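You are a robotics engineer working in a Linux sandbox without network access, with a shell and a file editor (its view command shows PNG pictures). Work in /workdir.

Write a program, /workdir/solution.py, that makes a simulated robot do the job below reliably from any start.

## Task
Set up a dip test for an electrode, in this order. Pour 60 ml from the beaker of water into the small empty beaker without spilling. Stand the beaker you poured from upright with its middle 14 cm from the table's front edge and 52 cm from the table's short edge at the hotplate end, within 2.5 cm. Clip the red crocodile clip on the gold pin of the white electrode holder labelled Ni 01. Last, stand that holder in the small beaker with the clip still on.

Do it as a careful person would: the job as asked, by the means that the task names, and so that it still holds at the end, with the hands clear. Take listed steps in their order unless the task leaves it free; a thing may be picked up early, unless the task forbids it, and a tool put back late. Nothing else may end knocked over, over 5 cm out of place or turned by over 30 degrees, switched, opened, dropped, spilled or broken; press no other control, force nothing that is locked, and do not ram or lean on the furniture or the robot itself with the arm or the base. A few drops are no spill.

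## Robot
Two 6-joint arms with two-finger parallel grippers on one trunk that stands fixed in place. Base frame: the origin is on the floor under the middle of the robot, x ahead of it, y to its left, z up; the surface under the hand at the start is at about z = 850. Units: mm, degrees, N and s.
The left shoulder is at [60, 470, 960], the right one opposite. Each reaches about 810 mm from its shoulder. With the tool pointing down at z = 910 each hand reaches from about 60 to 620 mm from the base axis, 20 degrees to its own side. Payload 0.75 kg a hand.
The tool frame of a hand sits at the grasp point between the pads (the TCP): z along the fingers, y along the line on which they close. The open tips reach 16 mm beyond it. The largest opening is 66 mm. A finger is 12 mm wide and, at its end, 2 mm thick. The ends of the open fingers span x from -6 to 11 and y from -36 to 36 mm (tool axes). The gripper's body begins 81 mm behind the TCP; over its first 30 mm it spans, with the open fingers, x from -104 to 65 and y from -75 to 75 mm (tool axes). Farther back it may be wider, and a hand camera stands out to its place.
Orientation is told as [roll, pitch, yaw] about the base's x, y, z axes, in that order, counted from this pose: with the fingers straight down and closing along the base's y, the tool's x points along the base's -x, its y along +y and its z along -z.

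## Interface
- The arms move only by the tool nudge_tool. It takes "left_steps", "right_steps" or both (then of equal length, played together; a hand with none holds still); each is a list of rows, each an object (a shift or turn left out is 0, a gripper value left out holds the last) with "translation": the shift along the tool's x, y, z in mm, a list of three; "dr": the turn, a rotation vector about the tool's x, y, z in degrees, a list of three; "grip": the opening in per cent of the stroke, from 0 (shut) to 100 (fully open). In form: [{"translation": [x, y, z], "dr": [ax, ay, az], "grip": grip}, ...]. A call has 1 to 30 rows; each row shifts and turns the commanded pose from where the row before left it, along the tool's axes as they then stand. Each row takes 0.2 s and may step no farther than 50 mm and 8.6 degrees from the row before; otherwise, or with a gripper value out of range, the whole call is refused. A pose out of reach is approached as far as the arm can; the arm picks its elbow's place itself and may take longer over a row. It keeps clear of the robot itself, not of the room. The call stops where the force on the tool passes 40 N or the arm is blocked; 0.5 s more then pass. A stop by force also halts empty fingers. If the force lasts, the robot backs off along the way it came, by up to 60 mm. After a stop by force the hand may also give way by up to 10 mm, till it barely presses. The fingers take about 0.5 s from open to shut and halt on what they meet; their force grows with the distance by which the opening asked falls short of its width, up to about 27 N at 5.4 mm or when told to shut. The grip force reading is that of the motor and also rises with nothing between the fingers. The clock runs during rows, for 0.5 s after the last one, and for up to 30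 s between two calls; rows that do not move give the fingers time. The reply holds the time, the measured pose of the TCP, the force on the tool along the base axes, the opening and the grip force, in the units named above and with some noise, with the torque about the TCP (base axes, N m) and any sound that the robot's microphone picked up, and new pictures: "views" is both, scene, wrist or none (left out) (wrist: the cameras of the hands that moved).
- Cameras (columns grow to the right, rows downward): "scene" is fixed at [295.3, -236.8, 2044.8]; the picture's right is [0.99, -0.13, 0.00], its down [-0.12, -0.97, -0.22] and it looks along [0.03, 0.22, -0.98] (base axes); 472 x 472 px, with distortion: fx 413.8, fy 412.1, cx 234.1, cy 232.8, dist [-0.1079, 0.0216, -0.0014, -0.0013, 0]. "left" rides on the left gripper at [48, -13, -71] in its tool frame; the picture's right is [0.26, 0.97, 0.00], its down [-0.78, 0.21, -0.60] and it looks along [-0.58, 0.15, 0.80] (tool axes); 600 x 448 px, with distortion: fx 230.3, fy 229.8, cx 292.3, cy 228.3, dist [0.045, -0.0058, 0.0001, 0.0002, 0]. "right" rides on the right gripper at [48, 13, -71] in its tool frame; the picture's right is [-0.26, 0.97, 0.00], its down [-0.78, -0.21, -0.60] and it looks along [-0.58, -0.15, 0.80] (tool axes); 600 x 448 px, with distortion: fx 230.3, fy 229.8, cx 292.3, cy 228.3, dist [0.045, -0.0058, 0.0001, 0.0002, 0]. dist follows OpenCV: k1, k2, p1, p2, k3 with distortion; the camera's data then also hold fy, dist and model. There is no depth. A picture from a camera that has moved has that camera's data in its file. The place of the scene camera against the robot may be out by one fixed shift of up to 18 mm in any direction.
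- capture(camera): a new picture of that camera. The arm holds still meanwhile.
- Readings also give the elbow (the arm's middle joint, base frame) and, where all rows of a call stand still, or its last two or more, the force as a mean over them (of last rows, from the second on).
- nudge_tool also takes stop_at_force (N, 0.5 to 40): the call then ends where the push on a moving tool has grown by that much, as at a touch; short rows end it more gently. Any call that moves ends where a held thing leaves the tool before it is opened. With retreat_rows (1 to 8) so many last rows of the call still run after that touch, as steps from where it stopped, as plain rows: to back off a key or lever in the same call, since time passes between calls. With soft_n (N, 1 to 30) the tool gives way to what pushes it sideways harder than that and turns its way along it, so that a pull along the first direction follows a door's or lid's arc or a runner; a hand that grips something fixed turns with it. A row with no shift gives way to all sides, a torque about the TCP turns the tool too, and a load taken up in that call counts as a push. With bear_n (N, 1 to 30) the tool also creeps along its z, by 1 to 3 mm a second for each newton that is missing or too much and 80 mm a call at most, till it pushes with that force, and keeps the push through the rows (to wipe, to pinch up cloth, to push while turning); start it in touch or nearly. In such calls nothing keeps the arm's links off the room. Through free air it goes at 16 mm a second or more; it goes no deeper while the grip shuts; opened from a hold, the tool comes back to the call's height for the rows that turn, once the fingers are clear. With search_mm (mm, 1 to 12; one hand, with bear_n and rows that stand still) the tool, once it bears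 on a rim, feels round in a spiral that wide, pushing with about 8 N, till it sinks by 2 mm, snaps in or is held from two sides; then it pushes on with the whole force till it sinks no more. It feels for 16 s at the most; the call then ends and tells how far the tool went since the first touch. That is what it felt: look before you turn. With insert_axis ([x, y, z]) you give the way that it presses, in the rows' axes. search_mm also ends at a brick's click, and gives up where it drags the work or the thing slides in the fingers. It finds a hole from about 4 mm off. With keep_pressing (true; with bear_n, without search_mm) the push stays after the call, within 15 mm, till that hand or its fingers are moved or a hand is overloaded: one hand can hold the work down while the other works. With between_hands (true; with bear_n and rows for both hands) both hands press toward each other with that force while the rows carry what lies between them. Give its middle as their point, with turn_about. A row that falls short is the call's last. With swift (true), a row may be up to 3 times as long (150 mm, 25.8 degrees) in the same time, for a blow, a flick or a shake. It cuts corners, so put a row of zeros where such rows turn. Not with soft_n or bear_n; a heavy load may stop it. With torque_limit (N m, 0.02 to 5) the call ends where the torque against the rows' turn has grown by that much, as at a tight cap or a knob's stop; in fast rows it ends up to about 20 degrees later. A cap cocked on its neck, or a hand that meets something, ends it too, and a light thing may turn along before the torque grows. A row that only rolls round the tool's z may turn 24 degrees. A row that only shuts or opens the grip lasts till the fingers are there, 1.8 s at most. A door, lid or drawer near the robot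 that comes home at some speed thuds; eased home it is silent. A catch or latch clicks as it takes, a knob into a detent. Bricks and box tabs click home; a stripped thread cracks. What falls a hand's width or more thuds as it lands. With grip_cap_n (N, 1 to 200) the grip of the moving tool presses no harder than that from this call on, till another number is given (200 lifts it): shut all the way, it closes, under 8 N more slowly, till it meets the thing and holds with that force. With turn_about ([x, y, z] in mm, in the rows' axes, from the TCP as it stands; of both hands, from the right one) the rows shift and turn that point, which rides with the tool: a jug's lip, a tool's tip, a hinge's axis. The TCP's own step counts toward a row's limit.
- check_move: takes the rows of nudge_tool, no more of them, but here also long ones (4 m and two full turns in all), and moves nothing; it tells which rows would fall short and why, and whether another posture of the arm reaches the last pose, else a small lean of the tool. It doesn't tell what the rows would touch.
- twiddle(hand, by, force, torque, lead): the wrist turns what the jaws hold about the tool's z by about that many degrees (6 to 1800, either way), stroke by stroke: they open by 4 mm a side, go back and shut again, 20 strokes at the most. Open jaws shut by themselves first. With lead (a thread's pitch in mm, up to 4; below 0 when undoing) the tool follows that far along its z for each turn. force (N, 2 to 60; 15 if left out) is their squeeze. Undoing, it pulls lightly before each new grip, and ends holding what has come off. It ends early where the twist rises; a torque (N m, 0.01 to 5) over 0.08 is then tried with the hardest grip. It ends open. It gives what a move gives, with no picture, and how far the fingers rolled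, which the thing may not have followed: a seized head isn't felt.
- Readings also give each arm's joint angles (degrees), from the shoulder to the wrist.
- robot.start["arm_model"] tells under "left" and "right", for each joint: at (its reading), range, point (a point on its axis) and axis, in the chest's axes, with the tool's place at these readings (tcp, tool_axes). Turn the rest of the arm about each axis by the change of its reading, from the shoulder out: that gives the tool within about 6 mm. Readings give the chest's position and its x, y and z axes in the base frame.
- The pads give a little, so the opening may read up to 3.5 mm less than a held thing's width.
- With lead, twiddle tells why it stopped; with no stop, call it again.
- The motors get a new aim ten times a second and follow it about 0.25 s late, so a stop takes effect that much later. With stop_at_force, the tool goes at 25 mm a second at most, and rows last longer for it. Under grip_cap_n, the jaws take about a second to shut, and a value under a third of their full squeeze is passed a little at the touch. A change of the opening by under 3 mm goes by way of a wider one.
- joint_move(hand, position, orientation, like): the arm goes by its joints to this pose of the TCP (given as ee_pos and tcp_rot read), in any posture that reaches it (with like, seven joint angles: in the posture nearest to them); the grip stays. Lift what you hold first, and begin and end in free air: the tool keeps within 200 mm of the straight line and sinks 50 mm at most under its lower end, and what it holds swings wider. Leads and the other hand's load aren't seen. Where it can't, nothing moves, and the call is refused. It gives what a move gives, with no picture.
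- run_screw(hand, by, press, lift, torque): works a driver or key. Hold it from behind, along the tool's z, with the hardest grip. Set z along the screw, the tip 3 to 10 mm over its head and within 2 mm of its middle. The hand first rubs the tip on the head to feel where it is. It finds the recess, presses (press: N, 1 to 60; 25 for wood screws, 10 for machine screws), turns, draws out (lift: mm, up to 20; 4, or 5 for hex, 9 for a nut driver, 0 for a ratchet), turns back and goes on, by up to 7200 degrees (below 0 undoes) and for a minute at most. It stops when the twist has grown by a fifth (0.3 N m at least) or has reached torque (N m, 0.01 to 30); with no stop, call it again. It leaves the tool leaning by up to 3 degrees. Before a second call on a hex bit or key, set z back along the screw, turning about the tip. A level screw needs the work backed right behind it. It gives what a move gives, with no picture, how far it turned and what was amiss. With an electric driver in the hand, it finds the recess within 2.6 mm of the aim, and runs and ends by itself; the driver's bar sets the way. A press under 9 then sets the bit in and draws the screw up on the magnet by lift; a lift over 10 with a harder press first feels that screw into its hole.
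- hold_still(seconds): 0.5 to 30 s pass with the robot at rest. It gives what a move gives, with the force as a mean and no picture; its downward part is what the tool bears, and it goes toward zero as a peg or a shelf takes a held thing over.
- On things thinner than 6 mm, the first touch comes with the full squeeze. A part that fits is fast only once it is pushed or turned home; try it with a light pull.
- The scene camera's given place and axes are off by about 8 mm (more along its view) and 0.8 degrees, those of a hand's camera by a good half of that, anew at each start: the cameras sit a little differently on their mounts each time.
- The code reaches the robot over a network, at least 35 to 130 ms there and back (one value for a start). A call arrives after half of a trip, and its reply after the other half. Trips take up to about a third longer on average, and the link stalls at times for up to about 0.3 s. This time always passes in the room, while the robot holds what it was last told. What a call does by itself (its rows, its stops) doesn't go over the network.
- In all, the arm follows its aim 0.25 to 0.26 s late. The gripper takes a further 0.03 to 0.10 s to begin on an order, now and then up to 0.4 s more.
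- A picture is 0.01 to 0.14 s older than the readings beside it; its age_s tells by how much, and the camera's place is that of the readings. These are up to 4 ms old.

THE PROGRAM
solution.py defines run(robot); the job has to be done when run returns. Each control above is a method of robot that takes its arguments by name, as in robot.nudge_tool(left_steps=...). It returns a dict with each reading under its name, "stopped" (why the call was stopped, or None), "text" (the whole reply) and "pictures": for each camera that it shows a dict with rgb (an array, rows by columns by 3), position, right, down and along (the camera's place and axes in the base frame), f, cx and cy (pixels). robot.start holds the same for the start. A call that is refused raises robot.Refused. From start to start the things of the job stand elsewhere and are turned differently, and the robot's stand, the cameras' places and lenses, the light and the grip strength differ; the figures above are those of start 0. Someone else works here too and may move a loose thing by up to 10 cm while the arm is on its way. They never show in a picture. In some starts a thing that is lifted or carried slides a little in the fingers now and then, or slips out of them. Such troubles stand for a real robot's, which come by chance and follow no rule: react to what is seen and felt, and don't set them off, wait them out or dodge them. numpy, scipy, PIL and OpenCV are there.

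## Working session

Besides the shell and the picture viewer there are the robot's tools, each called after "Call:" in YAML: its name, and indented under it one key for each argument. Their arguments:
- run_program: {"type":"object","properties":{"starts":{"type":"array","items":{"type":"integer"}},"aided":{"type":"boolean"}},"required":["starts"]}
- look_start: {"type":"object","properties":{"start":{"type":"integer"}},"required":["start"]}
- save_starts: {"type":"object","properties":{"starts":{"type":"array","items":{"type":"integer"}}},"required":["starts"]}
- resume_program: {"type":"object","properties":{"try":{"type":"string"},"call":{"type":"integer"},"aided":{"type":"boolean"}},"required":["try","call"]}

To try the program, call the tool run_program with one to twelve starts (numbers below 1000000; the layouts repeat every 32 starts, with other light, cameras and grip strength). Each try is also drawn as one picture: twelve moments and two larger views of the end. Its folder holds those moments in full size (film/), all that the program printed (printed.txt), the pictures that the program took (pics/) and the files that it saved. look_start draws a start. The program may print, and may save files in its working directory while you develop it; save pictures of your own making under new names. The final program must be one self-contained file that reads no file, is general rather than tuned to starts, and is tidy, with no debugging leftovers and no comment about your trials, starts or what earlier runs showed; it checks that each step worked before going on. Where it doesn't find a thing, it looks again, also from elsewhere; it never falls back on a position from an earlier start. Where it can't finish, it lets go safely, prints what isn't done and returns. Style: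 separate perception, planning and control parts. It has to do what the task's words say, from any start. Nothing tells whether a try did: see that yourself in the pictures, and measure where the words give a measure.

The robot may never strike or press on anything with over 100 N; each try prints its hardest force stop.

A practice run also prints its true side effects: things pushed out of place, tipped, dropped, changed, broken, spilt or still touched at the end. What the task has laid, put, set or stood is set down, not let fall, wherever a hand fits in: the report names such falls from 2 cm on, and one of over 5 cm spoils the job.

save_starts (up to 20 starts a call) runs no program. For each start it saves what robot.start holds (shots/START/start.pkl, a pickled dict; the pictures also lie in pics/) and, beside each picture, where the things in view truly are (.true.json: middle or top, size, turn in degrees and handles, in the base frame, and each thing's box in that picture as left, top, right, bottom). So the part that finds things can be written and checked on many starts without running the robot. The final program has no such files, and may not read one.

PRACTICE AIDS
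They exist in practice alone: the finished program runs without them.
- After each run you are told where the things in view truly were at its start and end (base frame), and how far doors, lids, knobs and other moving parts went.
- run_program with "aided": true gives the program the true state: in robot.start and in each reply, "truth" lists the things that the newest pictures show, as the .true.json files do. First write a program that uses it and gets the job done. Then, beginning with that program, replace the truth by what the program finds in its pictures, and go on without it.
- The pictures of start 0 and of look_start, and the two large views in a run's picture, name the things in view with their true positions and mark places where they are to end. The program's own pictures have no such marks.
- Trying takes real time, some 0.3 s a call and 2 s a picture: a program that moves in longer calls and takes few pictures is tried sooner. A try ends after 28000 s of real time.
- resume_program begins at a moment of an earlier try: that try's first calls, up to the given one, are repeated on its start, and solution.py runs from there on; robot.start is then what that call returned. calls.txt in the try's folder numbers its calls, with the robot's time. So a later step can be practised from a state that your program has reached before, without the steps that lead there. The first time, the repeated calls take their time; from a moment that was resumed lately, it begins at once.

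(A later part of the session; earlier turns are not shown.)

```bash
cd /workdir && cat parts/00_head* parts/10_geometry* parts/20_view* parts/25_fit*
```

```text
"""Set up a dip test for an electrode with two arms.

The left hand pours the water and stands the beaker at its place; the right hand
watches the water level, clips the lead on the holder and stands the holder in
the small beaker. The arms' readings are only roughly true, so each hand is
calibrated against the table's hole lattice and against its own fingertips.

Lengths are in mm and angles in degrees. Places are told in the table frame: the
base frame, shifted by less than a hole pitch so that the holes lie on its lattice.
"""
import math
from contextlib import suppress
from dataclasses import dataclass, replace
from functools import cached_property

import cv2
import numpy as np
from scipy import ndimage
from scipy.optimize import least_squares
from scipy.spatial import ConvexHull, cKDTree
from scipy.spatial.transform import Rotation

TABLE_Z = 850.0
HOLE_PITCH = 25.0
BARE_DEPTH = 470.0
EQUIPMENT_HEIGHT = 200.0
STROKE = 66.0
UP = np.array([0.0, 0.0, 1.0])
TOOL_DOWN = np.diag([-1.0, 1.0, -1.0])


class Failure(Exception):
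    """A step of the job could not be done."""


# ================================================================= geometry

def rotation(vector):
    """Rotation matrix of a rotation vector in degrees."""
    return cv2.Rodrigues(np.radians(np.asarray(vector, float)))[0]


def rotation_vector(matrix):
    return Rotation.from_matrix(matrix).as_rotvec(degrees=True)


def from_rpy(rpy):
    return Rotation.from_euler("xyz", rpy, degrees=True).as_matrix() @ TOOL_DOWN


def to_rpy(matrix):
    return Rotation.from_matrix(matrix @ TOOL_DOWN).as_euler("xyz", degrees=True)


def norm(vector):
    return float(np.linalg.norm(vector))


def unit(vector):
    return np.asarray(vector, float) / norm(vector)


def heading(azimuth):
    """Level unit vector at this angle from the x axis."""
    return np.array([math.cos(math.radians(azimuth)), math.sin(math.radians(azimuth)), 0.0])


def azimuth_of(vector):
    return math.degrees(math.atan2(vector[1], vector[0]))


def wrap(angle):
    return (angle + 180.0) % 360.0 - 180.0


def at_height(point, height):
    """The point this high above the table, over the given one."""
    return np.array([point[0], point[1], TABLE_Z + height])


def tool_rotation(azimuth, lean=0.0):
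    """Fingers down, then leaning this far toward the azimuth; they close across it."""
    return rotation([0, 0, azimuth]) @ rotation([0, -lean, 0]) @ TOOL_DOWN


@dataclass
class Pose:
    pos: np.ndarray
    rot: np.ndarray

    def apply(self, points):
        return np.asarray(points, float) @ self.rot.T + self.pos

    def local(self, points):
        return (np.asarray(points, float) - self.pos) @ self.rot

    def __matmul__(self, other):
        return Pose(self.apply(other.pos), self.rot @ other.rot)

    def inverse(self):
        return Pose(-self.pos @ self.rot, self.rot.T)

    def shifted(self, shift):
        return Pose(self.pos + shift, self.rot)

    def turned(self, vector, about):
        turn = rotation(vector)
        return Pose(about + turn @ (self.pos - about), turn @ self.rot)

    def toward(self, other, share):
        turn = rotation_vector(other.rot @ self.rot.T)
        return Pose(self.pos + share * (other.pos - self.pos), rotation(share * turn) @ self.rot)

    def gap(self, other):
        """Distance and angle to another pose."""
        return norm(other.pos - self.pos), norm(rotation_vector(other.rot @ self.rot.T))


def whole_steps(shift):
    """The step of the hole lattice that is nearest to a shift."""
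    return np.append(np.round(np.asarray(shift)[:2] / HOLE_PITCH) * HOLE_PITCH, 0.0)


class Chain:
    """Kinematics of one arm as its motors read it, in the base frame."""

    def __init__(self, start, side):
        model = start["arm_model"][side]
        self.used = [i for i, axis in enumerate(model["axis"]) if norm(axis) > 0.5]
        self.range = np.array(model["range"])[self.used]
        _, shoulder, elbow, _, wrist, _ = np.array(model["point"])[self.used]
        sense = round(model["axis"][0][2])
        swing, rise = np.array(model["at"])[self.used[:2]] * [sense, 1]
        self.upper = rotation([0, -rise, 0]) @ rotation([0, 0, -swing]) @ (elbow - shoulder) * [1, 0, 1]
        self.forearm, self.hand = norm(wrist - elbow), norm(model["tcp"] - wrist)
        self.shoulder = shoulder + start["chest position"]
        self.senses = np.array([sense, 1, 1, sense, 1, sense])

    def links(self, q):
        """The tool's pose, and a point and the axis of each joint."""
        axes = np.eye(3)[[2, 1, 1, 2, 1, 2]] * self.senses[:, None]
        points = np.array([0 * UP, 0 * UP, self.upper, self.forearm * UP, 0 * UP, 0 * UP])
        rot, point = np.eye(3), self.shoulder
        for i, angle in enumerate(q):
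            turn = rotation(axes[i] * angle)
            point = points[i] = point + rot @ points[i]
            axes[i], rot = rot @ axes[i], rot @ turn
        return Pose(point + self.hand * rot[:, 2], rot), points, axes

    def forward(self, q):
        return self.links(q)[0]

    def inverse(self, pose):
        """The postures, elbow up, that give this pose: one for each bend of the wrist."""
        wrist = pose.pos - self.hand * pose.rot[:, 2] - self.shoulder
        span, upper = norm(wrist), norm(self.upper)
        if not 60 < span < upper + self.forearm:
            return []
        line = math.degrees(math.acos(wrist[2] / span))
        below = math.degrees(math.acos((span ** 2 + upper ** 2 - self.forearm ** 2) / (2 * span * upper)))
        beyond = math.degrees(math.acos((span ** 2 + self.forearm ** 2 - upper ** 2) / (2 * span * self.forearm)))
        swing, rise = azimuth_of(wrist), line - below - azimuth_of(self.upper[::-2])
        rest = rotation([0, -line - beyond, 0]) @ rotation([0, 0, -swing]) @ pose.rot
        bend = math.degrees(math.acos(np.clip(rest[2, 2], -1, 1)))
        return [self.senses * [swing, rise, line + beyond - rise, azimuth_of(way * rest[:, 2]),
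                               way * bend, azimuth_of(way * rest[2] * [-1, 1, 1])] for way in (1, -1)]

    def room(self, q):
        """How far the posture stays within the joints' ranges."""
        return min((q - self.range[:, 0]).min(), (self.range[:, 1] - q).min())


def nearest(postures, q):
    return min(postures, key=lambda posture: abs(posture - q).sum(), default=None)


class Calibration:
    """How a hand truly lies for given readings: joint offsets, camera mount and table shift."""

    SPREAD = np.array([0.7, 0.5, 0.6, 2.2, 1.4, 2.6, 5, 5, 5, 0.3, 0.3, 0.3, 6, 6, 4])

    def __init__(self, chain, mount):
        self.chain, self.nominal_mount = chain, mount
        self.values, self.expected, self.spread = np.zeros(15), np.zeros(15), self.SPREAD.copy()
        self.sightings = []
        self.base_shift, self.leftover = np.zeros(3), np.zeros(6)

    def mount(self, values=None):
        values = self.values if values is None else values
        return Pose(self.nominal_mount.pos + values[6:9], rotation(values[9:12]) @ self.nominal_mount.rot)

    def modelled(self, q, values):
        return self.chain.forward(q + values[:6]).shifted(values[12:])

    def tool(self, q):
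        """The tool's true pose at these readings."""
        pose = self.modelled(q, self.values)
        return Pose(pose.pos + self.leftover[:3], rotation(self.leftover[3:]) @ pose.rot)

    def postures(self, pose):
        """The joint readings at which the tool truly has this pose."""
        plain = Pose(pose.pos - self.leftover[:3] - self.values[12:], rotation(-self.leftover[3:]) @ pose.rot)
        postures = [q - self.values[:6] for q in self.chain.inverse(plain)]
        return [q for q in postures if self.chain.room(q) > 1]

    def misfit(self, q, camera, values):
        seen, modelled = camera @ self.mount(values).inverse(), self.modelled(q, values)
        return np.concatenate([seen.pos - modelled.pos, rotation_vector(seen.rot @ modelled.rot.T)])

    def begin(self, mount_shift, sightings):
        """Fit readings to camera poses that are each known only up to whole lattice steps.

        The TCP lies near where it is read, which settles the steps. Returns the settled poses."""
        self.values[6:9], self.spread[6:9] = mount_shift, 0.1
        offsets = np.array([self.misfit(q, camera, self.values)[:3] for q, camera in sightings])
        phase = np.angle(np.exp(2j * np.pi * offsets[:, :2] / HOLE_PITCH).sum(0))
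        shift = np.append(phase * HOLE_PITCH / (2 * np.pi), 0.0)
        self.sightings = [(q, camera.shifted(whole_steps(shift - offset))) for (q, camera), offset in zip(sightings, offsets)]
        self.values[12:] = self.base_shift = shift
        self.expected = self.values.copy()
        self.refit()
        return [camera for _, camera in self.sightings]

    def add(self, q, camera, lasting=True):
        """Take in a true camera pose; with a load in the hand it only corrects the present posture."""
        if lasting:
            self.sightings = self.sightings[:8] + self.sightings[8:][-7:] + [(q, camera)]
            self.refit()
        self.leftover = self.misfit(q, camera, self.values)

    def shift_table(self, shift):
        self.values[12:] += shift
        self.expected[12:] += shift
        self.base_shift = self.base_shift + shift
        self.sightings = [(q, camera.shifted(shift)) for q, camera in self.sightings]

    def refit(self):
        def residuals(values):
            misfits = np.array([self.misfit(q, camera, values) for q, camera in self.sightings])
            return np.concatenate([(misfits / [0.7, 0.7, 0.9, 0.15, 0.15, 0.15]).ravel(),
                                   (values - self.expected) / self.spread])

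        self.values = least_squares(residuals, self.values, x_scale=self.spread, max_nfev=4).x

# =============================================================== perception

class View:
    """A picture with its lens and the camera's pose."""

    def __init__(self, picture):
        self.rgb = np.ascontiguousarray(picture["rgb"])
        axes = np.column_stack([picture["right"], picture["down"], picture["along"]])
        self.pose = Pose(np.array(picture["position"], float), Rotation.from_matrix(axes).as_matrix())
        self.focal = np.array([picture["f"], picture.get("fy", picture["f"])], float)
        self.centre = np.array([picture["cx"], picture["cy"]], float)
        self.dist = np.array(picture.get("dist", np.zeros(5)), float)
        self.grey = cv2.cvtColor(self.rgb, cv2.COLOR_RGB2GRAY).astype(np.float32)
        self.free = np.ones(self.grey.shape, np.uint8)
        red, green, blue = np.moveaxis(self.rgb.astype(np.float32), 2, 0)
        self.channels = {"light": np.log(self.grey + 15), "red": (red - (green + blue) / 2) / (red + 40)}
        self.fields = {}
        self.holes = np.empty((0, 2))

    def pixels_of(self, local):
        """Pixels of points in the camera's own frame; far outside for those it can't see."""
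        depth = np.maximum(local[..., 2], 1e-6)
        x, y = local[..., 0] / depth, local[..., 1] / depth
        unseen = x * x + y * y > 3.2
        r2 = np.minimum(x * x + y * y, 3.2)
        k1, k2, p1, p2, k3 = self.dist
        gain = 1 + r2 * (k1 + r2 * (k2 + r2 * k3))
        bent = np.stack([x * gain + 2 * p1 * x * y + p2 * (r2 + 2 * x * x),
                         y * gain + p1 * (r2 + 2 * y * y) + 2 * p2 * x * y], -1)
        return np.where(unseen[..., None], -1000.0, bent * self.focal + self.centre)

    def project(self, points):
        return self.pixels_of(self.pose.local(points))

    def local_rays(self, pixels):
        lens = np.array([[self.focal[0], 0, self.centre[0]], [0, self.focal[1], self.centre[1]], [0, 0, 1]])
        flat = cv2.undistortPointsIter(np.asarray(pixels, float).reshape(-1, 1, 2), lens, self.dist,
                                       None, None, (cv2.TERM_CRITERIA_COUNT, 20, 0))[:, 0]
        return np.column_stack([flat, np.ones(len(flat))])

    def rays(self, pixels):
        return self.local_rays(pixels) @ self.pose.rot.T

    def on_level(self, pixels, height):
        """Where the rays through these pixels meet the level plane this high above the table."""
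        rays = self.rays(pixels)
        reach = (TABLE_Z + height - self.pose.pos[2]) / np.minimum(rays[:, 2], -1e-3)
        return self.pose.pos + rays * reach[:, None]

    def sees(self, points):
        """Which points lie in the picture and clear of the camera's own fingers."""
        return pick(self.free, self.project(points), cv2.INTER_NEAREST, cv2.BORDER_CONSTANT) > 0

    def sample(self, image, points):
        return pick(image, self.project(points))

    def edges(self, channel, sigma):
        if (channel, sigma) not in self.fields:
            self.fields[channel, sigma] = edge_field(self.channels[channel], sigma)
        return self.fields[channel, sigma]


def pick(image, pixels, how=cv2.INTER_LINEAR, border=cv2.BORDER_REPLICATE):
    """Values of an image at an array of pixels of any shape."""
    flat = pixels.reshape(-1, 2).astype(np.float32)
    padded = np.resize(flat, (math.ceil(len(flat) / 512), 512, 2))
    values = cv2.remap(image, padded, None, how, borderMode=border).reshape(-1, *image.shape[2:])
    return values[:len(flat)].reshape(pixels.shape[:-1] + image.shape[2:])


def blurred(image, sigma):
    return cv2.GaussianBlur(image, (0, 0), sigma)


def edge_field(image, sigma):
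    """Products xx, xy and yy of the image's slopes, spread over about sigma pixels."""
    down, across = np.gradient(blurred(image, 0.55 + 0.25 * sigma))
    return blurred(np.dstack([across * across, across * down, down * down]), sigma)


def level_patch(centre, half, step, height):
    """Points of a level square above the table: rows along x, columns along y."""
    ticks = np.arange(-half, half + step / 2, step)
    x, y = np.meshgrid(centre[0] + ticks, centre[1] + ticks, indexing="ij")
    return np.stack([x, y, np.full_like(x, TABLE_Z + height)], -1)


# ---- the hole lattice

def find_holes(view):
    """Pixels of the dark dots that look like the table's holes, and their contrast."""
    patch = level_patch(view.pose.pos, np.clip(2.6 * (view.pose.pos[2] - TABLE_Z), 240, 380), 1.0, 0)
    pixels = view.project(patch)
    top = pick(blurred(view.grey, 0.6), pixels)
    seen = pick(view.free, pixels, cv2.INTER_NEAREST, cv2.BORDER_CONSTANT)
    ground = cv2.medianBlur(top.astype(np.uint8), 15).astype(np.float32)
    dark = blurred(np.clip((ground - top) / (ground + 8), 0, 1), 1.5)
    peak = (dark == cv2.dilate(dark, np.ones((13, 13)))) & (dark > 0.07) & (dark > 3.2 * cv2.blur(dark, (17, 17)))
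    rows, cols = np.nonzero(peak & (cv2.erode(seen, np.ones((11, 11)), borderValue=0) > 0))
    if len(rows) == 0:
        return np.empty((0, 2)), np.empty(0)
    offsets = np.arange(-4, 5)
    windows = dark[rows[:, None, None] + offsets[:, None], cols[:, None, None] + offsets]
    weights = np.maximum(windows - 0.5 * dark[rows, cols][:, None, None], 0)
    points = patch[rows, cols]
    points[:, :2] += np.column_stack([weights.sum(2) @ offsets, weights.sum(1) @ offsets]) / weights.sum((1, 2))[:, None]
    return view.project(points), dark[rows, cols]


def table_spots(rays, camera):
    world = rays @ camera.rot.T
    return camera.pos[:2] + world[:, :2] * ((TABLE_Z - camera.pos[2]) / np.minimum(world[:, 2], -1e-3))[:, None]


def improve_camera(rays, nodes, camera, prior):
    """One step toward the camera pose that puts the rays on these points of the table."""
    spots = table_spots(rays, camera)
    arms = np.column_stack([spots, np.full(len(spots), TABLE_Z)]) - camera.pos
    slide = np.zeros((len(rays), 2, 3))
    slide[:, 0, 0] = slide[:, 1, 1] = 1
    slide[:, :, 2] = -arms[:, :2] / arms[:, 2:]
    jac = np.concatenate([slide, slide @ np.radians(np.stack([np.cross(a, arms) for a in np.eye(3)], -1))], 2)
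    miss = spots - nodes
    sigma = 0.4 + (arms ** 2).sum(1) / abs(arms[:, 2]) / 600
    weight = 1 / np.sqrt(sigma ** 2 + (miss ** 2).sum(1) / 2)
    tie = np.array([0.01, 0.01, 0.1, 0.2, 0.2, 0.2])
    off = np.concatenate([camera.pos - prior.pos, rotation_vector(camera.rot @ prior.rot.T)])
    change = -np.linalg.lstsq(np.vstack([(jac * weight[:, None, None]).reshape(-1, 6), np.diag(tie)]),
                              np.concatenate([(miss * weight[:, None]).ravel(), off * tie]), rcond=None)[0]
    return Pose(camera.pos + change[:3], rotation(change[3:]) @ camera.rot)


def grow_lattice(rays, seed, camera):
    """Match the dots to the lattice outward from one of them: the camera's pose and the matched dots."""
    camera = prior = camera.shifted(-np.append(table_spots(rays, camera)[seed], 0))
    for radius, slack in ((42, 5.5), (62, 4.5), (90, 4), (130, 3.5), (200, 3), (700, 3), (700, 2.5)):
        spots = table_spots(rays, camera)
        nodes = np.round(spots / HOLE_PITCH) * HOLE_PITCH
        good = (np.linalg.norm(spots - nodes, axis=1) < slack) & (np.linalg.norm(spots, axis=1) < radius)
        if good.sum() < 4:
            return camera, np.zeros(len(rays), bool)
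        for _ in range(2):
            camera = improve_camera(rays[good], nodes[good], camera, prior)
    return camera, np.linalg.norm(table_spots(rays, camera) - nodes, axis=1) < 1.5


def pose_over_lattice(view):
    """The camera's pose that fits the holes, nearest to the view's own, and the pixels of these holes."""
    pixels, contrast = find_holes(view)
    if len(pixels) < 12:
        return None, pixels[:0]
    rays = view.local_rays(pixels)
    spots = table_spots(rays, view.pose)
    gaps = abs(spots[:, None] - spots[None])
    long, short = gaps.max(2), gaps.min(2)
    neighbours = ((abs(long - HOLE_PITCH) < 4.5) & ((short < 4.5) | (abs(short - HOLE_PITCH) < 4.5))).sum(1)
    fits = [grow_lattice(rays, seed, view.pose) for seed in np.argsort(-(neighbours + contrast))[:5]]
    camera, matched = max(fits, key=lambda fit: fit[1].sum())
    if matched.sum() < max(14, 0.25 * len(pixels)):
        return None, pixels[:0]
    return camera.shifted(whole_steps(view.pose.pos - camera.pos)), pixels[matched]


def table_edge(views, outward):
    """How far along a level direction the table ends: at the first clear line beyond its last holes."""
    holes = [view.on_level(view.holes, 0) for view in views if len(view.holes)]
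    holes = np.vstack([spots[cKDTree(spots).query(spots, k=3)[0][:, 2] < 1.15 * HOLE_PITCH] for spots in holes])
    rows, counts = np.unique(np.round(holes @ outward / HOLE_PITCH), return_counts=True)
    last = rows[counts >= 3].max() * HOLE_PITCH
    along = np.cross(UP, outward)
    span = holes[holes @ outward > last - 2.5 * HOLE_PITCH] @ along
    offsets = last + np.arange(10.0, 80.0)
    strip = offsets[:, None, None] * outward + np.arange(span.min(), span.max(), 3.0)[:, None] * along + TABLE_Z * UP
    steps = seen = 0
    for view in views:
        light = blurred(view.channels["light"], 0.7)
        step = abs(view.sample(light, strip + 1.5 * outward) - view.sample(light, strip - 1.5 * outward))
        near = np.linalg.norm(strip - view.pose.pos, axis=-1) < 2 * (view.pose.pos[2] - TABLE_Z)
        clear = near & view.sees(strip + 3 * outward) & view.sees(strip - 3 * outward)
        steps, seen = steps + (clear * step / (step + 0.1)).sum(1), seen + clear.sum(1)
    clearness = steps / (seen + 5)
    lines = (clearness == ndimage.maximum_filter1d(clearness, 7)) & (clearness > max(0.25, 0.6 * clearness.max()))
    return float(offsets[lines][0]) if lines.any() else None


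# ---- the hand's own fingers

def finger_edges(opening):
    """The straight edges that outline each finger's end from its camera, in the tool frame."""
    near, far = np.array([8.7, opening / 2 + 1.7, 16.0]), np.array([-0.9, opening / 2 - 0.15, 16.0])
    edges = np.array([[near, near + [4.9, 10.5, -24.0]],
                      [far, far + [-12.3, 3.4, -35.0]],
                      [near - [0, 1.7, 0], far]])
    return np.concatenate([edges, edges * [1, -1, 1]])


def camera_shift_on_mount(views, mount):
    """How far the camera sits off its mount pose, from pictures that show the open fingers."""
    edges = finger_edges(STROKE)
    shares = [np.linspace(0.15, 0.9, count) for count in (12, 12, 4) * 2]
    points = np.vstack([a + share[:, None] * (b - a) for (a, b), share in zip(edges, shares)])
    along = np.vstack([np.tile(unit(b - a), (len(share), 1)) for (a, b), share in zip(edges, shares)])
    soft = {sigma: [blurred(view.channels["light"], sigma) for view in views] for sigma in (2.5, 1.3, 0.9)}

    def search(centre, step, count, sigma):
        ticks = step * np.arange(-count, count + 1)
        shifts = centre + np.stack(np.meshgrid(ticks, ticks, ticks), -1).reshape(-1, 3)
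        local = mount.local(points - shifts[:, None])
        pixels = views[0].pixels_of(local)
        tangent = views[0].pixels_of(local + along @ mount.rot) - pixels
        normal = sigma * tangent[..., ::-1] * [1, -1] / (np.linalg.norm(tangent, axis=-1, keepdims=True) + 1e-9)
        steps = [abs(pick(image, pixels + normal) - pick(image, pixels - normal)) for image in soft[sigma]]
        score = np.mean([np.sqrt(step / (step + 0.4)).mean(1) for step in steps], 0)
        order = np.argsort(-score)
        return shifts[order], score[order]

    starts = []
    for shift in search(np.zeros(3), 1.4, 11, 2.5)[0][:300]:
        if len(starts) < 8 and all(norm(shift - other) > 3 for other in starts):
            starts.append(shift)
    fits = [search(search(start, 0.5, 4, 1.3)[0][0], 0.15, 4, 0.9) for start in starts]
    return max(fits, key=lambda fit: fit[1][0])[0][0]


def clear_of_fingers(view, mount, opening):
    """Mask of the picture's part that the hand's own fingers leave free."""
    free = np.ones(view.grey.shape, np.uint8)
    edges = finger_edges(opening)
    for near, far in (edges[:2], edges[3:5]):
        tips = view.pixels_of(mount.local([near[0], far[0]]))
        backs = view.pixels_of(mount.local([near[1], far[1]]))
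        ends = [tip + 900 * unit(back - tip) for tip, back in zip(tips, backs)]
        corner = ends[0] + ends[1] - tips[0]
        cv2.fillPoly(free, [np.round([tips[0], ends[0], corner, ends[1], tips[1]]).astype(np.int32)], 0)
    return cv2.erode(free, np.ones((7, 7)), borderValue=0)


# ---- fitting outlines

@dataclass
class Line:
    """Points along a thing's edge, the way it runs there, and how it shows in a picture."""

    points: np.ndarray
    along: np.ndarray
    channel: str
    contrast: float


def closed_line(points, channel, contrast):
    along = np.roll(points, -1, 0) - np.roll(points, 1, 0)
    return Line(points, along / np.linalg.norm(along, axis=1, keepdims=True), channel, contrast)


def straight_line(start, end, count, channel, contrast):
    shares = (np.arange(count)[:, None] + 0.5) / count
    return Line(start + shares * (end - start), np.tile(unit(end - start), (count, 1)), channel, contrast)


def line_match(view, line, places, turns, sigma):
    """For each pose and each point of the line, how clearly the picture has an edge along it, and if it is seen."""
    turns = view.pose.rot.T @ turns
    local = line.points @ turns.transpose(0, 2, 1) + view.pose.local(places)[:, None]
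    along = line.along @ turns.transpose(0, 2, 1)
    x, y = np.moveaxis(along[..., :2] * local[..., 2:] - local[..., :2] * along[..., 2:], -1, 0)
    pixels = view.pixels_of(local)
    xx, xy, yy = np.moveaxis(pick(view.edges(line.channel, sigma), pixels), -1, 0)
    lengthwise = np.maximum(xx * x * x + 2 * xy * x * y + yy * y * y, 0) / (x * x + y * y + 1e-9)
    lengthwise, crosswise = np.sqrt(lengthwise), np.sqrt(np.maximum(xx + yy - lengthwise, 0))
    seen = pick(view.free, pixels, cv2.INTER_NEAREST, cv2.BORDER_CONSTANT)
    return seen * (crosswise - lengthwise) / (crosswise + lengthwise + line.contrast), seen


def outline_scores(views, shape, pose, places, turns, blur=0.0):
    """How well a shape fits the pictures at each of some poses near the given one, and how much of it is seen."""
    matches, seen = [], []
    for view in views:
        pixels_per_mm = view.focal[0] / norm(view.pose.pos - pose.pos)
        sigma = max(0.5, 2.0 ** round(math.log2(0.6 * blur * pixels_per_mm + 0.01)))
        for line in shape.lines(pose.local(view.pose.pos)):
            match, visible = line_match(view, line, places, turns, sigma)
            matches.append(match)
            seen.append(visible)
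    return np.hstack(matches).mean(1), np.hstack(seen).mean(1)


def fit_outline(views, shape, pose, freedoms, reach, frame=None):
    """The pose near the given one at which a shape fits the pictures best, and how well its seen part does.

    Each freedom is a shift and a turn in the frame, of about 1 mm at the outline; reach is how many are tried."""
    count = {1: 12, 2: 8, 3: 5, 4: 3}[len(freedoms)]
    step = reach / count
    while True:
        about = frame or pose
        motions = step * (np.indices([2 * count + 1] * len(freedoms)).reshape(len(freedoms), -1).T - count) @ freedoms
        turns = Rotation.from_rotvec(motions[:, 3:] @ about.rot.T, degrees=True).as_matrix()
        places = about.apply(motions[:, :3]) + turns @ (pose.pos - about.pos)
        scores, seen = outline_scores(views, shape, pose, places, turns @ pose.rot, step)
        best = np.argmax(scores)
        pose = Pose(places[best], turns[best] @ pose.rot)
        if step < 0.15:
            return pose, float(scores[best] / max(seen[best], 0.4))
        count = min(count, 3)
        step /= 2


SLIDING, SHIFTING = np.eye(6)[:2], np.eye(6)[:3]


def score_at(views, shape, pose):
    """How well the seen part of a shape fits the pictures at just this pose."""
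    scores, seen = outline_scores(views, shape, pose, pose.pos[None], pose.rot[None])
    return float(scores[0] / max(seen[0], 0.4))


def hold_seen(views, shape, tool, held, turn, reach):
    """A pinched thing's pose in the hand, and how well it fits: the known pose, unless one near it fits clearly better.

    For each mm that it may slide, it may turn by this angle about the line on which the fingers close."""
    _, known = fit_outline(views, shape, tool @ held, SHIFTING, 1.5, tool)
    pose, score = fit_outline(views, shape, tool @ held, np.diag([1, 0.5, 1, 0, turn, 0])[[0, 1, 2, 4]], reach, tool)
    return (tool.inverse() @ pose, score) if score > known + 0.03 else (held, known)
```

```bash
cd /workdir && cat parts/30_things* parts/35_small* parts/50_plan*
```

```text
# ---- the beakers

def spout_share(angles):
    """How much of the spout's length stands out from the rim at these angles from it."""
    return np.exp(-(abs(wrap(angles)) / 16) ** 1.7)


@dataclass(frozen=True)
class BeakerKind:
    """A beaker's shape in its own frame: z up from the middle of its foot, x toward its spout."""

    name: str
    radius: float
    rim: float
    height: float

    GLASS = 1.0
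    FLOOR = 4.7
    SPOUT = 6.4
    FAINT = 0.05
    CLEAR_FIT = 0.21

    @property
    def bore(self):
        return self.radius - self.GLASS

    @property
    def ml_per_mm(self):
        return math.pi * self.bore ** 2 / 1000

    @property
    def lip(self):
        return np.array([self.rim + self.SPOUT - 1.5, 0.0, self.height - 1])

    def ring(self, radius, height, count=36, spout=0.0):
        angles = np.linspace(-180, 180, count, endpoint=False)
        radii = radius + spout * spout_share(angles)
        return np.column_stack([radii * np.cos(np.radians(angles)), radii * np.sin(np.radians(angles)), np.full(count, height)])

    def lines(self, eye):
        rim = closed_line(self.ring(self.rim, self.height - 1, 90, self.SPOUT), "light", self.FAINT)
        foot = closed_line(self.ring(self.radius - 0.6, 2.0, 48), "light", self.FAINT)
        if norm(eye[:2]) < 2 * self.radius:
            return [rim, foot]
        near = foot.points[:, :2] @ eye[:2] > 0
        aside = math.degrees(math.acos(self.radius / norm(eye[:2])))
        sides = [self.radius * heading(azimuth_of(eye) + angle) for angle in (aside, -aside)]
        return [rim, replace(foot, points=foot.points[near], along=foot.along[near]),
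                *[straight_line(side + 5 * UP, side + (self.height - 10) * UP, 16, "light", self.FAINT) for side in sides]]

    def surface(self):
        walls = [self.ring(self.radius + 0.5, height) for height in np.linspace(0, self.height - 8, 12)]
        return np.vstack([*walls, self.ring(self.rim, self.height, 72, self.SPOUT)])

    def candidates(self, views, centre, half, step=1.5):
        """Beakers of this kind that the pictures may show in a square of the table."""
        feet = level_patch(centre, half, step, 0)
        votes = sum(ring_votes(view, feet + height * UP, radius, step) * weight for view in views
                    for radius, height, weight in ((self.rim - 1, self.height - 1, 1.0), (self.radius - 1, 1.0, 0.6)))
        return [Beaker(self, foot).refitted(views, 3.0) for foot in feet[peaks(votes, 5, 15)]]


WATER_BEAKER = BeakerKind("beaker of water", 30.0, 33.5, 84.0)
SMALL_BEAKER = BeakerKind("small beaker", 25.0, 28.0, 71.0)


@dataclass
class Beaker:
    kind: BeakerKind
    foot: np.ndarray
    spout: float = 0.0
    score: float = 0.0
    ml: float = 0.0

    @property
    def pose(self):
        return Pose(self.foot, rotation(self.spout * UP))

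    @property
    def top(self):
        return self.foot + self.kind.height * UP

    def refitted(self, views, reach):
        pose, score = fit_outline(views, self.kind, self.pose, SLIDING, reach)
        return replace(self, foot=pose.pos, score=score)

    def out_and_over(self, points):
        """How far the points lie outside the rim, and above it."""
        x, y, z = (points - self.foot).T
        rim = self.kind.rim + self.kind.SPOUT * spout_share(np.degrees(np.arctan2(y, x)) - self.spout)
        return np.hypot(x, y) - rim, z - self.kind.height

    def distance(self, points):
        out, over = self.out_and_over(points)
        return float(np.where((out > 0) & (over > 0), np.hypot(out, over), np.maximum(out, over)).min())


def ring_votes(view, patch, radius, step):
    """How much the picture, laid on a level patch, shows a ring of this radius around each of its points."""
    pixels = view.project(patch)
    xx, xy, yy = np.moveaxis(edge_field(pick(view.channels["light"], pixels), 0.8), -1, 0)
    weight = pick(view.free, pixels, cv2.INTER_NEAREST, cv2.BORDER_CONSTANT) / (xx + yy + 0.02 ** 2)
    y, x = step * (np.indices([2 * round(radius / step) + 7] * 2) - round(radius / step) - 3)
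    ring = np.exp(-0.5 * ((np.hypot(x, y) - radius) / (0.7 * step)) ** 2)
    ring /= ring.sum() * (x * x + y * y + 1e-6)
    return (cv2.filter2D((xx - yy) * weight, -1, ring * (x * x - y * y), borderType=cv2.BORDER_CONSTANT)
            + cv2.filter2D(2 * xy * weight, -1, ring * 2 * x * y, borderType=cv2.BORDER_CONSTANT))


def peaks(votes, count, apart):
    """Indices of the highest local maxima."""
    rows, cols = np.nonzero(votes == cv2.dilate(votes, np.ones((apart, apart))))
    order = np.argsort(-votes[rows, cols])[:count]
    return rows[order], cols[order]


def rim_scores(view, kind, places, spouts):
    """How clearly the rim shows as a bright line, for beakers at these places with these spouts."""
    rings = [kind.ring(kind.rim - 1.2 + out, kind.height - 1, 120, kind.SPOUT) for out in (0, -2.2, 2.2)]
    turns = Rotation.from_euler("z", np.reshape(spouts, (-1, 1)), degrees=True).as_matrix()
    rim, inner, outer = [ring @ turns.transpose(0, 2, 1) + np.reshape(places, (-1, 1, 3)) for ring in rings]
    light = blurred(view.channels["light"], 0.7)
    ridge = view.sample(light, rim) - 0.35 * view.sample(light, inner) - 0.65 * view.sample(light, outer)
    return (view.sees(rim) * ridge / (abs(ridge) + 0.08)).mean(1)


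def with_spout(views, beaker):
    """The beaker with its place and spout fitted to its rim, from pictures taken above it."""
    def best(feet, spouts):
        places, angles = np.repeat(feet, len(spouts), 0), np.tile(spouts, len(feet))
        scores = sum(rim_scores(view, beaker.kind, places, angles) for view in views)
        return places[np.argmax(scores)], angles[np.argmax(scores)], scores.reshape(len(feet), -1)

    foot, _, _ = best(level_patch(beaker.foot, 2.4, 0.4, 0).reshape(-1, 3), np.arange(0, 360, 45))
    foot, spout, scores = best(level_patch(foot, 0.4, 0.4, 0).reshape(-1, 3), np.arange(0, 360, 2))
    scores = scores.max(0)
    lead = (scores.max() - scores[abs(wrap(np.arange(0, 360, 2) - spout)) > 20].max()) / len(views)
    return replace(beaker, foot=foot, spout=float(wrap(spout))), lead


def water_in(views, beaker):
    """Millilitres in a standing beaker, read from where the bluish water ends on its far wall."""
    kind, heights = beaker.kind, np.arange(7.0, beaker.kind.height - 6, 0.25)
    ring = kind.ring(kind.bore - 0.6, 0.0, 72)
    slopes = []
    for view in views:
        far_side = ring[ring[:, 0] < -4] @ rotation(azimuth_of(view.pose.pos - beaker.foot) * UP).T
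        wall = beaker.foot + far_side + heights[:, None, None] * UP
        slope = 4 * ndimage.gaussian_filter1d(view.sample(blurred(view.channels["red"], 0.7), wall), 3, axis=0, order=1)
        slopes.append(np.sort(slope * view.sees(wall))[:, 6:-9].mean(1))
    slope = np.mean(slopes, 0)
    if slope.max() < 0.0045:
        return 0.0
    top = np.maximum(slope - 0.7 * slope.max(), 0) * (abs(heights - heights[np.argmax(slope)]) < 4)
    return float(top @ heights / top.sum() - kind.FLOOR) * kind.ml_per_mm


# ---- the electrode holder and the clip

def rod(start, end, radius, end_radius=None):
    """Points on the two ends of a round rod."""
    start, end = [np.array(point if np.ndim(point) else [point, 0, 0], float) for point in (start, end)]
    across = np.array([np.cross(UP, unit(end - start)), UP])
    ring = np.array([heading(angle)[:2] for angle in range(0, 360, 15)]) @ across
    return np.vstack([start + radius * ring, end + (end_radius or radius) * ring])


def block(xs, ys, zs):
    return np.array([[x, y, z] for x in xs for y in ys for z in zs], float)


@dataclass(eq=False)
class Solid:
    """An opaque thing's convex parts, each with the channel and contrast of its outline. x runs along it."""

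    name: str
    parts: list
    red_spot: float
    height: float
    dip: float
    rolls: tuple

    CLEAR_FIT = 0.26

    def lying(self, spot, azimuth, roll=0.0):
        """Its pose as it lies on the table with its red part over the spot."""
        rot = rotation(azimuth * UP) @ rotation([0, self.dip, 0]) @ rotation([roll, 0, 0])
        return Pose(at_height(spot, self.height) - self.red_spot * rot[:, 0], rot)

    def laid(self, pose):
        """The lying pose that is nearest to any pose."""
        spot, azimuth = pose.apply([self.red_spot, 0, 0]), azimuth_of(pose.rot[:, 0])
        return min((self.lying(spot, azimuth, roll) for roll in self.rolls), key=lambda lying: lying.gap(pose)[1])

    def hide(self, view, pose):
        """Leave out the part of a picture that the thing covers."""
        for points, _, _ in self.parts:
            cv2.fillConvexPoly(view.free, cv2.convexHull(np.round(view.project(pose.apply(points))).astype(np.int32)), 0)

    def surface(self):
        return np.vstack([np.linspace(*np.split(points, 2), 7).reshape(-1, 3)[::2] for points, _, _ in self.parts])

    def lines(self, eye):
        ahead = unit(-eye)
        aside = unit(np.cross(ahead, [0.6, 0.8, 0.01]))
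        axes = np.array([aside, np.cross(ahead, aside)])

        def flat(points):
            return (points - eye) @ axes.T / ((points - eye) @ ahead)[:, None]

        hulls = [ConvexHull(flat(points)) for points, _, _ in self.parts]
        lines = []
        for (points, channel, contrast), hull in zip(self.parts, hulls):
            corners = points[np.append(hull.vertices, hull.vertices[0])]
            sides = np.diff(corners, axis=0)
            lengths = np.linalg.norm(sides, axis=1)
            places = np.interp(np.arange(0.7, lengths.sum(), 1.5), np.cumsum([0, *lengths]), np.arange(len(corners)))
            side = places.astype(int)
            samples = corners[side] + (places - side)[:, None] * sides[side]
            free = np.ones(len(samples), bool)
            for (_, other_channel, _), other in zip(self.parts, hulls):
                if other is not hull and (channel != "red" or other_channel == "red"):
                    free &= (flat(samples) @ other.equations[:, :2].T + other.equations[:, 2]).max(1) > 0.4 / norm(eye)
            if free.any():
                lines.append(Line(samples[free], (sides / lengths[:, None])[side[free]], channel, contrast))
        return lines

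    def candidates(self, views, centre, half):
        """The ways in which the pictures may show this thing lying in a square of the table."""
        patch = level_patch(centre, half, 1.0, self.height)
        seen = [view.sees(patch) / ((patch - view.pose.pos) ** 2).sum(-1) for view in views]
        red = sum(weight * np.clip(view.sample(view.channels["red"], patch), 0, 0.5) for view, weight in zip(views, seen))
        found = []
        for spot in patch[peaks(blurred(red / (sum(seen) + 1e-7), 4.0), 4, 15)]:
            poses = [self.lying(spot, azimuth, roll) for roll in self.rolls for azimuth in range(0, 360, 10)]
            scores = [outline_scores(views, self, pose, pose.pos[None], pose.rot[None], 2.0)[0][0] for pose in poses]
            found += [Lying(self, poses[index]).refitted(views, 5.0) for index in np.argsort(scores)[-2:]]
        return found


PIN_TIP, PLATE_TIP, CLIPPED = -26.5, 91.5, -14.5
HOLDER = Solid("electrode holder", [(rod(-6.5, 6.5, 7.5), "red", 0.08),
                                    (rod(6.5, 78.5, 5.0), "light", 0.25),
                                    (rod(PIN_TIP, -6.5, 1.0), "light", 0.15),
                                    (block((78.5, PLATE_TIP), (-0.3, 0.3), (-4, 4)), "light", 0.5)], 0.0, 7.5, 2.0, (0,))
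CLIP = Solid("red clip", [(rod(-39, -16, 5.5), "red", 0.08),
                          (rod(-52, -39, 3.6), "red", 0.08),
                          (rod([-18, -4, 0], [-37, -16, 0], 2.0), "red", 0.08),
                          (block((-16, 0), (-3.25, 3.25), (-2.5, 2.5)), "light", 0.2)], -27.0, 5.5, 0.0, (0, -90, 180))
LYING = np.array([[1, 0, 0, 0, 0, 0], [0, 1, 0, 0, 0, 0], [0, 0, 0, 0, 0, 1.5]])
LEANING = np.array([[1, 0, 0, 0, 0, 0], [0, 1, 0, 0, 0, 0], [0, 0, 0, 0.7, 0, 0], [0, 0, 0, 0, 0.7, 0]])


@dataclass
class Lying:
    """A solid that lies on the table."""

    kind: Solid
    pose: Pose
    score: float = 0.0

    @property
    def top(self):
        return self.pose.apply([self.kind.red_spot, 0, 0])

    def refitted(self, views, reach):
        return Lying(self.kind, *fit_outline(views, self.kind, self.pose, LYING, reach, Pose(self.top, np.eye(3))))


def clip_on_pin(views, holder):
    """The clip's pose in the holder's frame that fits the pictures best around the pin, and how well it does."""
    fits = [fit_outline(views, CLIP, holder @ Pose(np.array([CLIPPED, 0, 0]), rotation([roll, 0, 0])), SHIFTING, 2.5)
            for roll in range(0, 360, 30)]
    pose, score = max(fits, key=lambda fit: fit[1])
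    return holder.inverse() @ pose, score


def is_clipped(views, holder):
    return clip_on_pin(views, holder)[1] > 0.2


def holder_in_beaker(views, small):
    """The pose of a holder that leans in the small beaker that fits the pictures best, and how well it does."""
    poses = []
    for azimuth in range(0, 360, 8):
        for lean in (20, 25, 30):
            rot = rotation(azimuth * UP) @ rotation([0, 90 - lean, 0])
            tip = small.foot + (small.kind.height * math.tan(math.radians(lean)) - 20) * heading(azimuth) + small.kind.FLOOR * UP
            poses.append(Pose(tip - PLATE_TIP * rot[:, 0], rot))
    scores = [outline_scores(views, HOLDER, pose, pose.pos[None], pose.rot[None], 3.0)[0][0] for pose in poses]
    fits = [fit_outline(views, HOLDER, poses[index], LEANING, 4.0, Pose(poses[index].apply([45, 0, 0]), np.eye(3)))
            for index in np.argsort(scores)[-3:]]
    return max(fits, key=lambda fit: fit[1])


# ================================================================= planning

def hand_points(opening):
    """Points on the outside of the gripper, in the tool frame."""
    points = []
    for back in np.linspace(0, 97, 17):
        xs = np.linspace(-1.5 - 0.36 * back, 9.5 + 0.22 * back + 0.15 * max(back - 35, 0), 6)
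        for y in (opening / 2 + 0.09 * back, opening / 2 + 2 + 0.46 * back):
            points += [[x, side * y, 16 - back] for x in xs for side in (1, -1)]
    for z in (-81, -111):
        points += [[x, y, z] for x in np.linspace(-104, 65, 9) for y in np.linspace(-75, 75, 9)]
    points += [[x, y, -66] for x in (38, 60) for y in (-25, 0, 25)]
    points += [[*(50 * heading(angle))[:2], z] for angle in range(0, 360, 45) for z in (-140, -175, -210)]
    return np.array(points, float)


def arm_points(calibration, q, hand):
    """Points on the outside of a forearm and of its hand at these joint readings."""
    _, joints, axes = calibration.chain.links(q)
    across = np.array([axes[2], np.cross(axes[2], axes[3])])
    girth = 48 * np.array([heading(angle)[:2] for angle in range(0, 360, 60)]) @ across
    forearm = np.linspace(joints[2], joints[3], 9)[:, None] + girth + calibration.values[12:]
    return np.vstack([calibration.tool(q).apply(hand), forearm.reshape(-1, 3)])


def sampled(poses, step=12.0, angle=4.0):
    """Poses at short intervals along the straight lines through the given ones."""
    samples = [poses[0]]
    for start, end in zip(poses, poses[1:]):
        distance, turn = start.gap(end)
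        count = max(1, math.ceil(distance / step), math.ceil(turn / angle))
        samples += [start.toward(end, (index + 1) / count) for index in range(count)]
    return samples


def strain(chain, q):
    """Grows where the wrist or the elbow is nearly straight, or a joint is near its end."""
    return max(0.0, 20 - abs(q[4])) / 10 + max(0.0, 50 - q[2]) / 8 + max(0.0, 10 - chain.room(q)) / 5


@dataclass
class Space:
    """The room in which one arm may move, with what it has to keep clear of."""

    calibration: Calibration
    hand: np.ndarray
    other_arm: cKDTree
    beakers: list
    back: float
    floor: float = 25.0
    gap: float = 20.0
    sight: float = 0.95

    def margin(self, q):
        """By how much the arm keeps its distances at these joint readings."""
        points = arm_points(self.calibration, q, self.hand)
        height = points[:, 2] - TABLE_Z
        return min(height.min() - self.floor,
                   np.maximum(self.back - points[:, 0], height - EQUIPMENT_HEIGHT).min(),
                   self.other_arm.query(points, distance_upper_bound=80)[0].min() - 30,
                   *[beaker.distance(points) - self.gap for beaker in self.beakers])

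    def line(self, poses, q):
        """Postures that take the tool smoothly and freely through the poses from near q, or None."""
        postures = []
        for pose in sampled(poses):
            q = nearest(self.calibration.postures(pose), q)
            if q is None or (postures and abs(q - postures[-1]).max() > 20):
                return None
            postures.append(q)
        return postures if all(self.margin(q) >= 0 for q in postures[::-1]) else None

    def strain(self, *poses):
        """The strain of the easiest postures for these poses, added up; infinite out of reach."""
        return sum(min((strain(self.calibration.chain, q) for q in self.calibration.postures(pose)), default=math.inf)
                   for pose in poses)

    def ways_to(self, start, pose):
        """The free routes to each posture for a pose."""
        goals = sorted(self.calibration.postures(pose), key=lambda q: strain(self.calibration.chain, q) + abs(q - start).max() / 200)
        return filter(None, (self.route(start, q) for q in goals if self.margin(q) >= 0))

    def route(self, start, goal):
        """Postures to swing through on a free way from start to goal, or None."""
        least = min(0.0, self.margin(start) - 1)

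        def free(a, b):
            return all(self.margin(q) >= least for q in np.linspace(a, b, 2 + int(abs((b - a) * [2, 2, 2, 1, 1, 1]).max() / 4)))

        for lift, fold in ((0, 0), (7, 0), (15, 0), (25, 0), (25, 25), (45, 35)):
            way = [start, *[q + [0, -lift, fold, 0, 0, 0] for q in (start, goal) if lift], goal]
            if all(self.calibration.chain.room(q) > 0 for q in way[1:]) and all(map(free, way, way[1:])):
                return way[1:]
        return None

    def hides(self, camera, target):
        """Whether the other arm stands in the cone from the camera to a ball around the target, up to its share `sight`."""
        shares = np.linspace(0.1, self.sight, 12)
        return bool((self.other_arm.query(camera + shares[:, None] * (target - camera))[0] < 10 + 30 * shares).any())

    def viewpoint(self, start, target, distances, cost):
        """A route to a posture whose camera sees the target; cost rates the line of sight."""
        mount = self.calibration.mount()
        sight = rotation([0, -17, 0]) @ UP
        options = []
        for azimuth in range(-180, 180, 15):
            for lean in range(-80, 61, 10):
                rot = tool_rotation(azimuth, lean)
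                for rank, distance in enumerate(distances):
                    camera = target - distance * rot @ sight
                    for q in self.calibration.postures(Pose(camera - rot @ (mount.pos * [1, 0, 1]), rot)):
                        effort = abs(q - start).max() / 120 + strain(self.calibration.chain, q)
                        options.append((cost(rot @ sight) + 0.7 * rank + effort, camera, q))
        for _, camera, q in sorted(options, key=lambda option: option[0]):
            if self.margin(q) >= 0 and not self.hides(camera, target):
                way = self.route(start, q)
                if way:
                    return way
        return None
```

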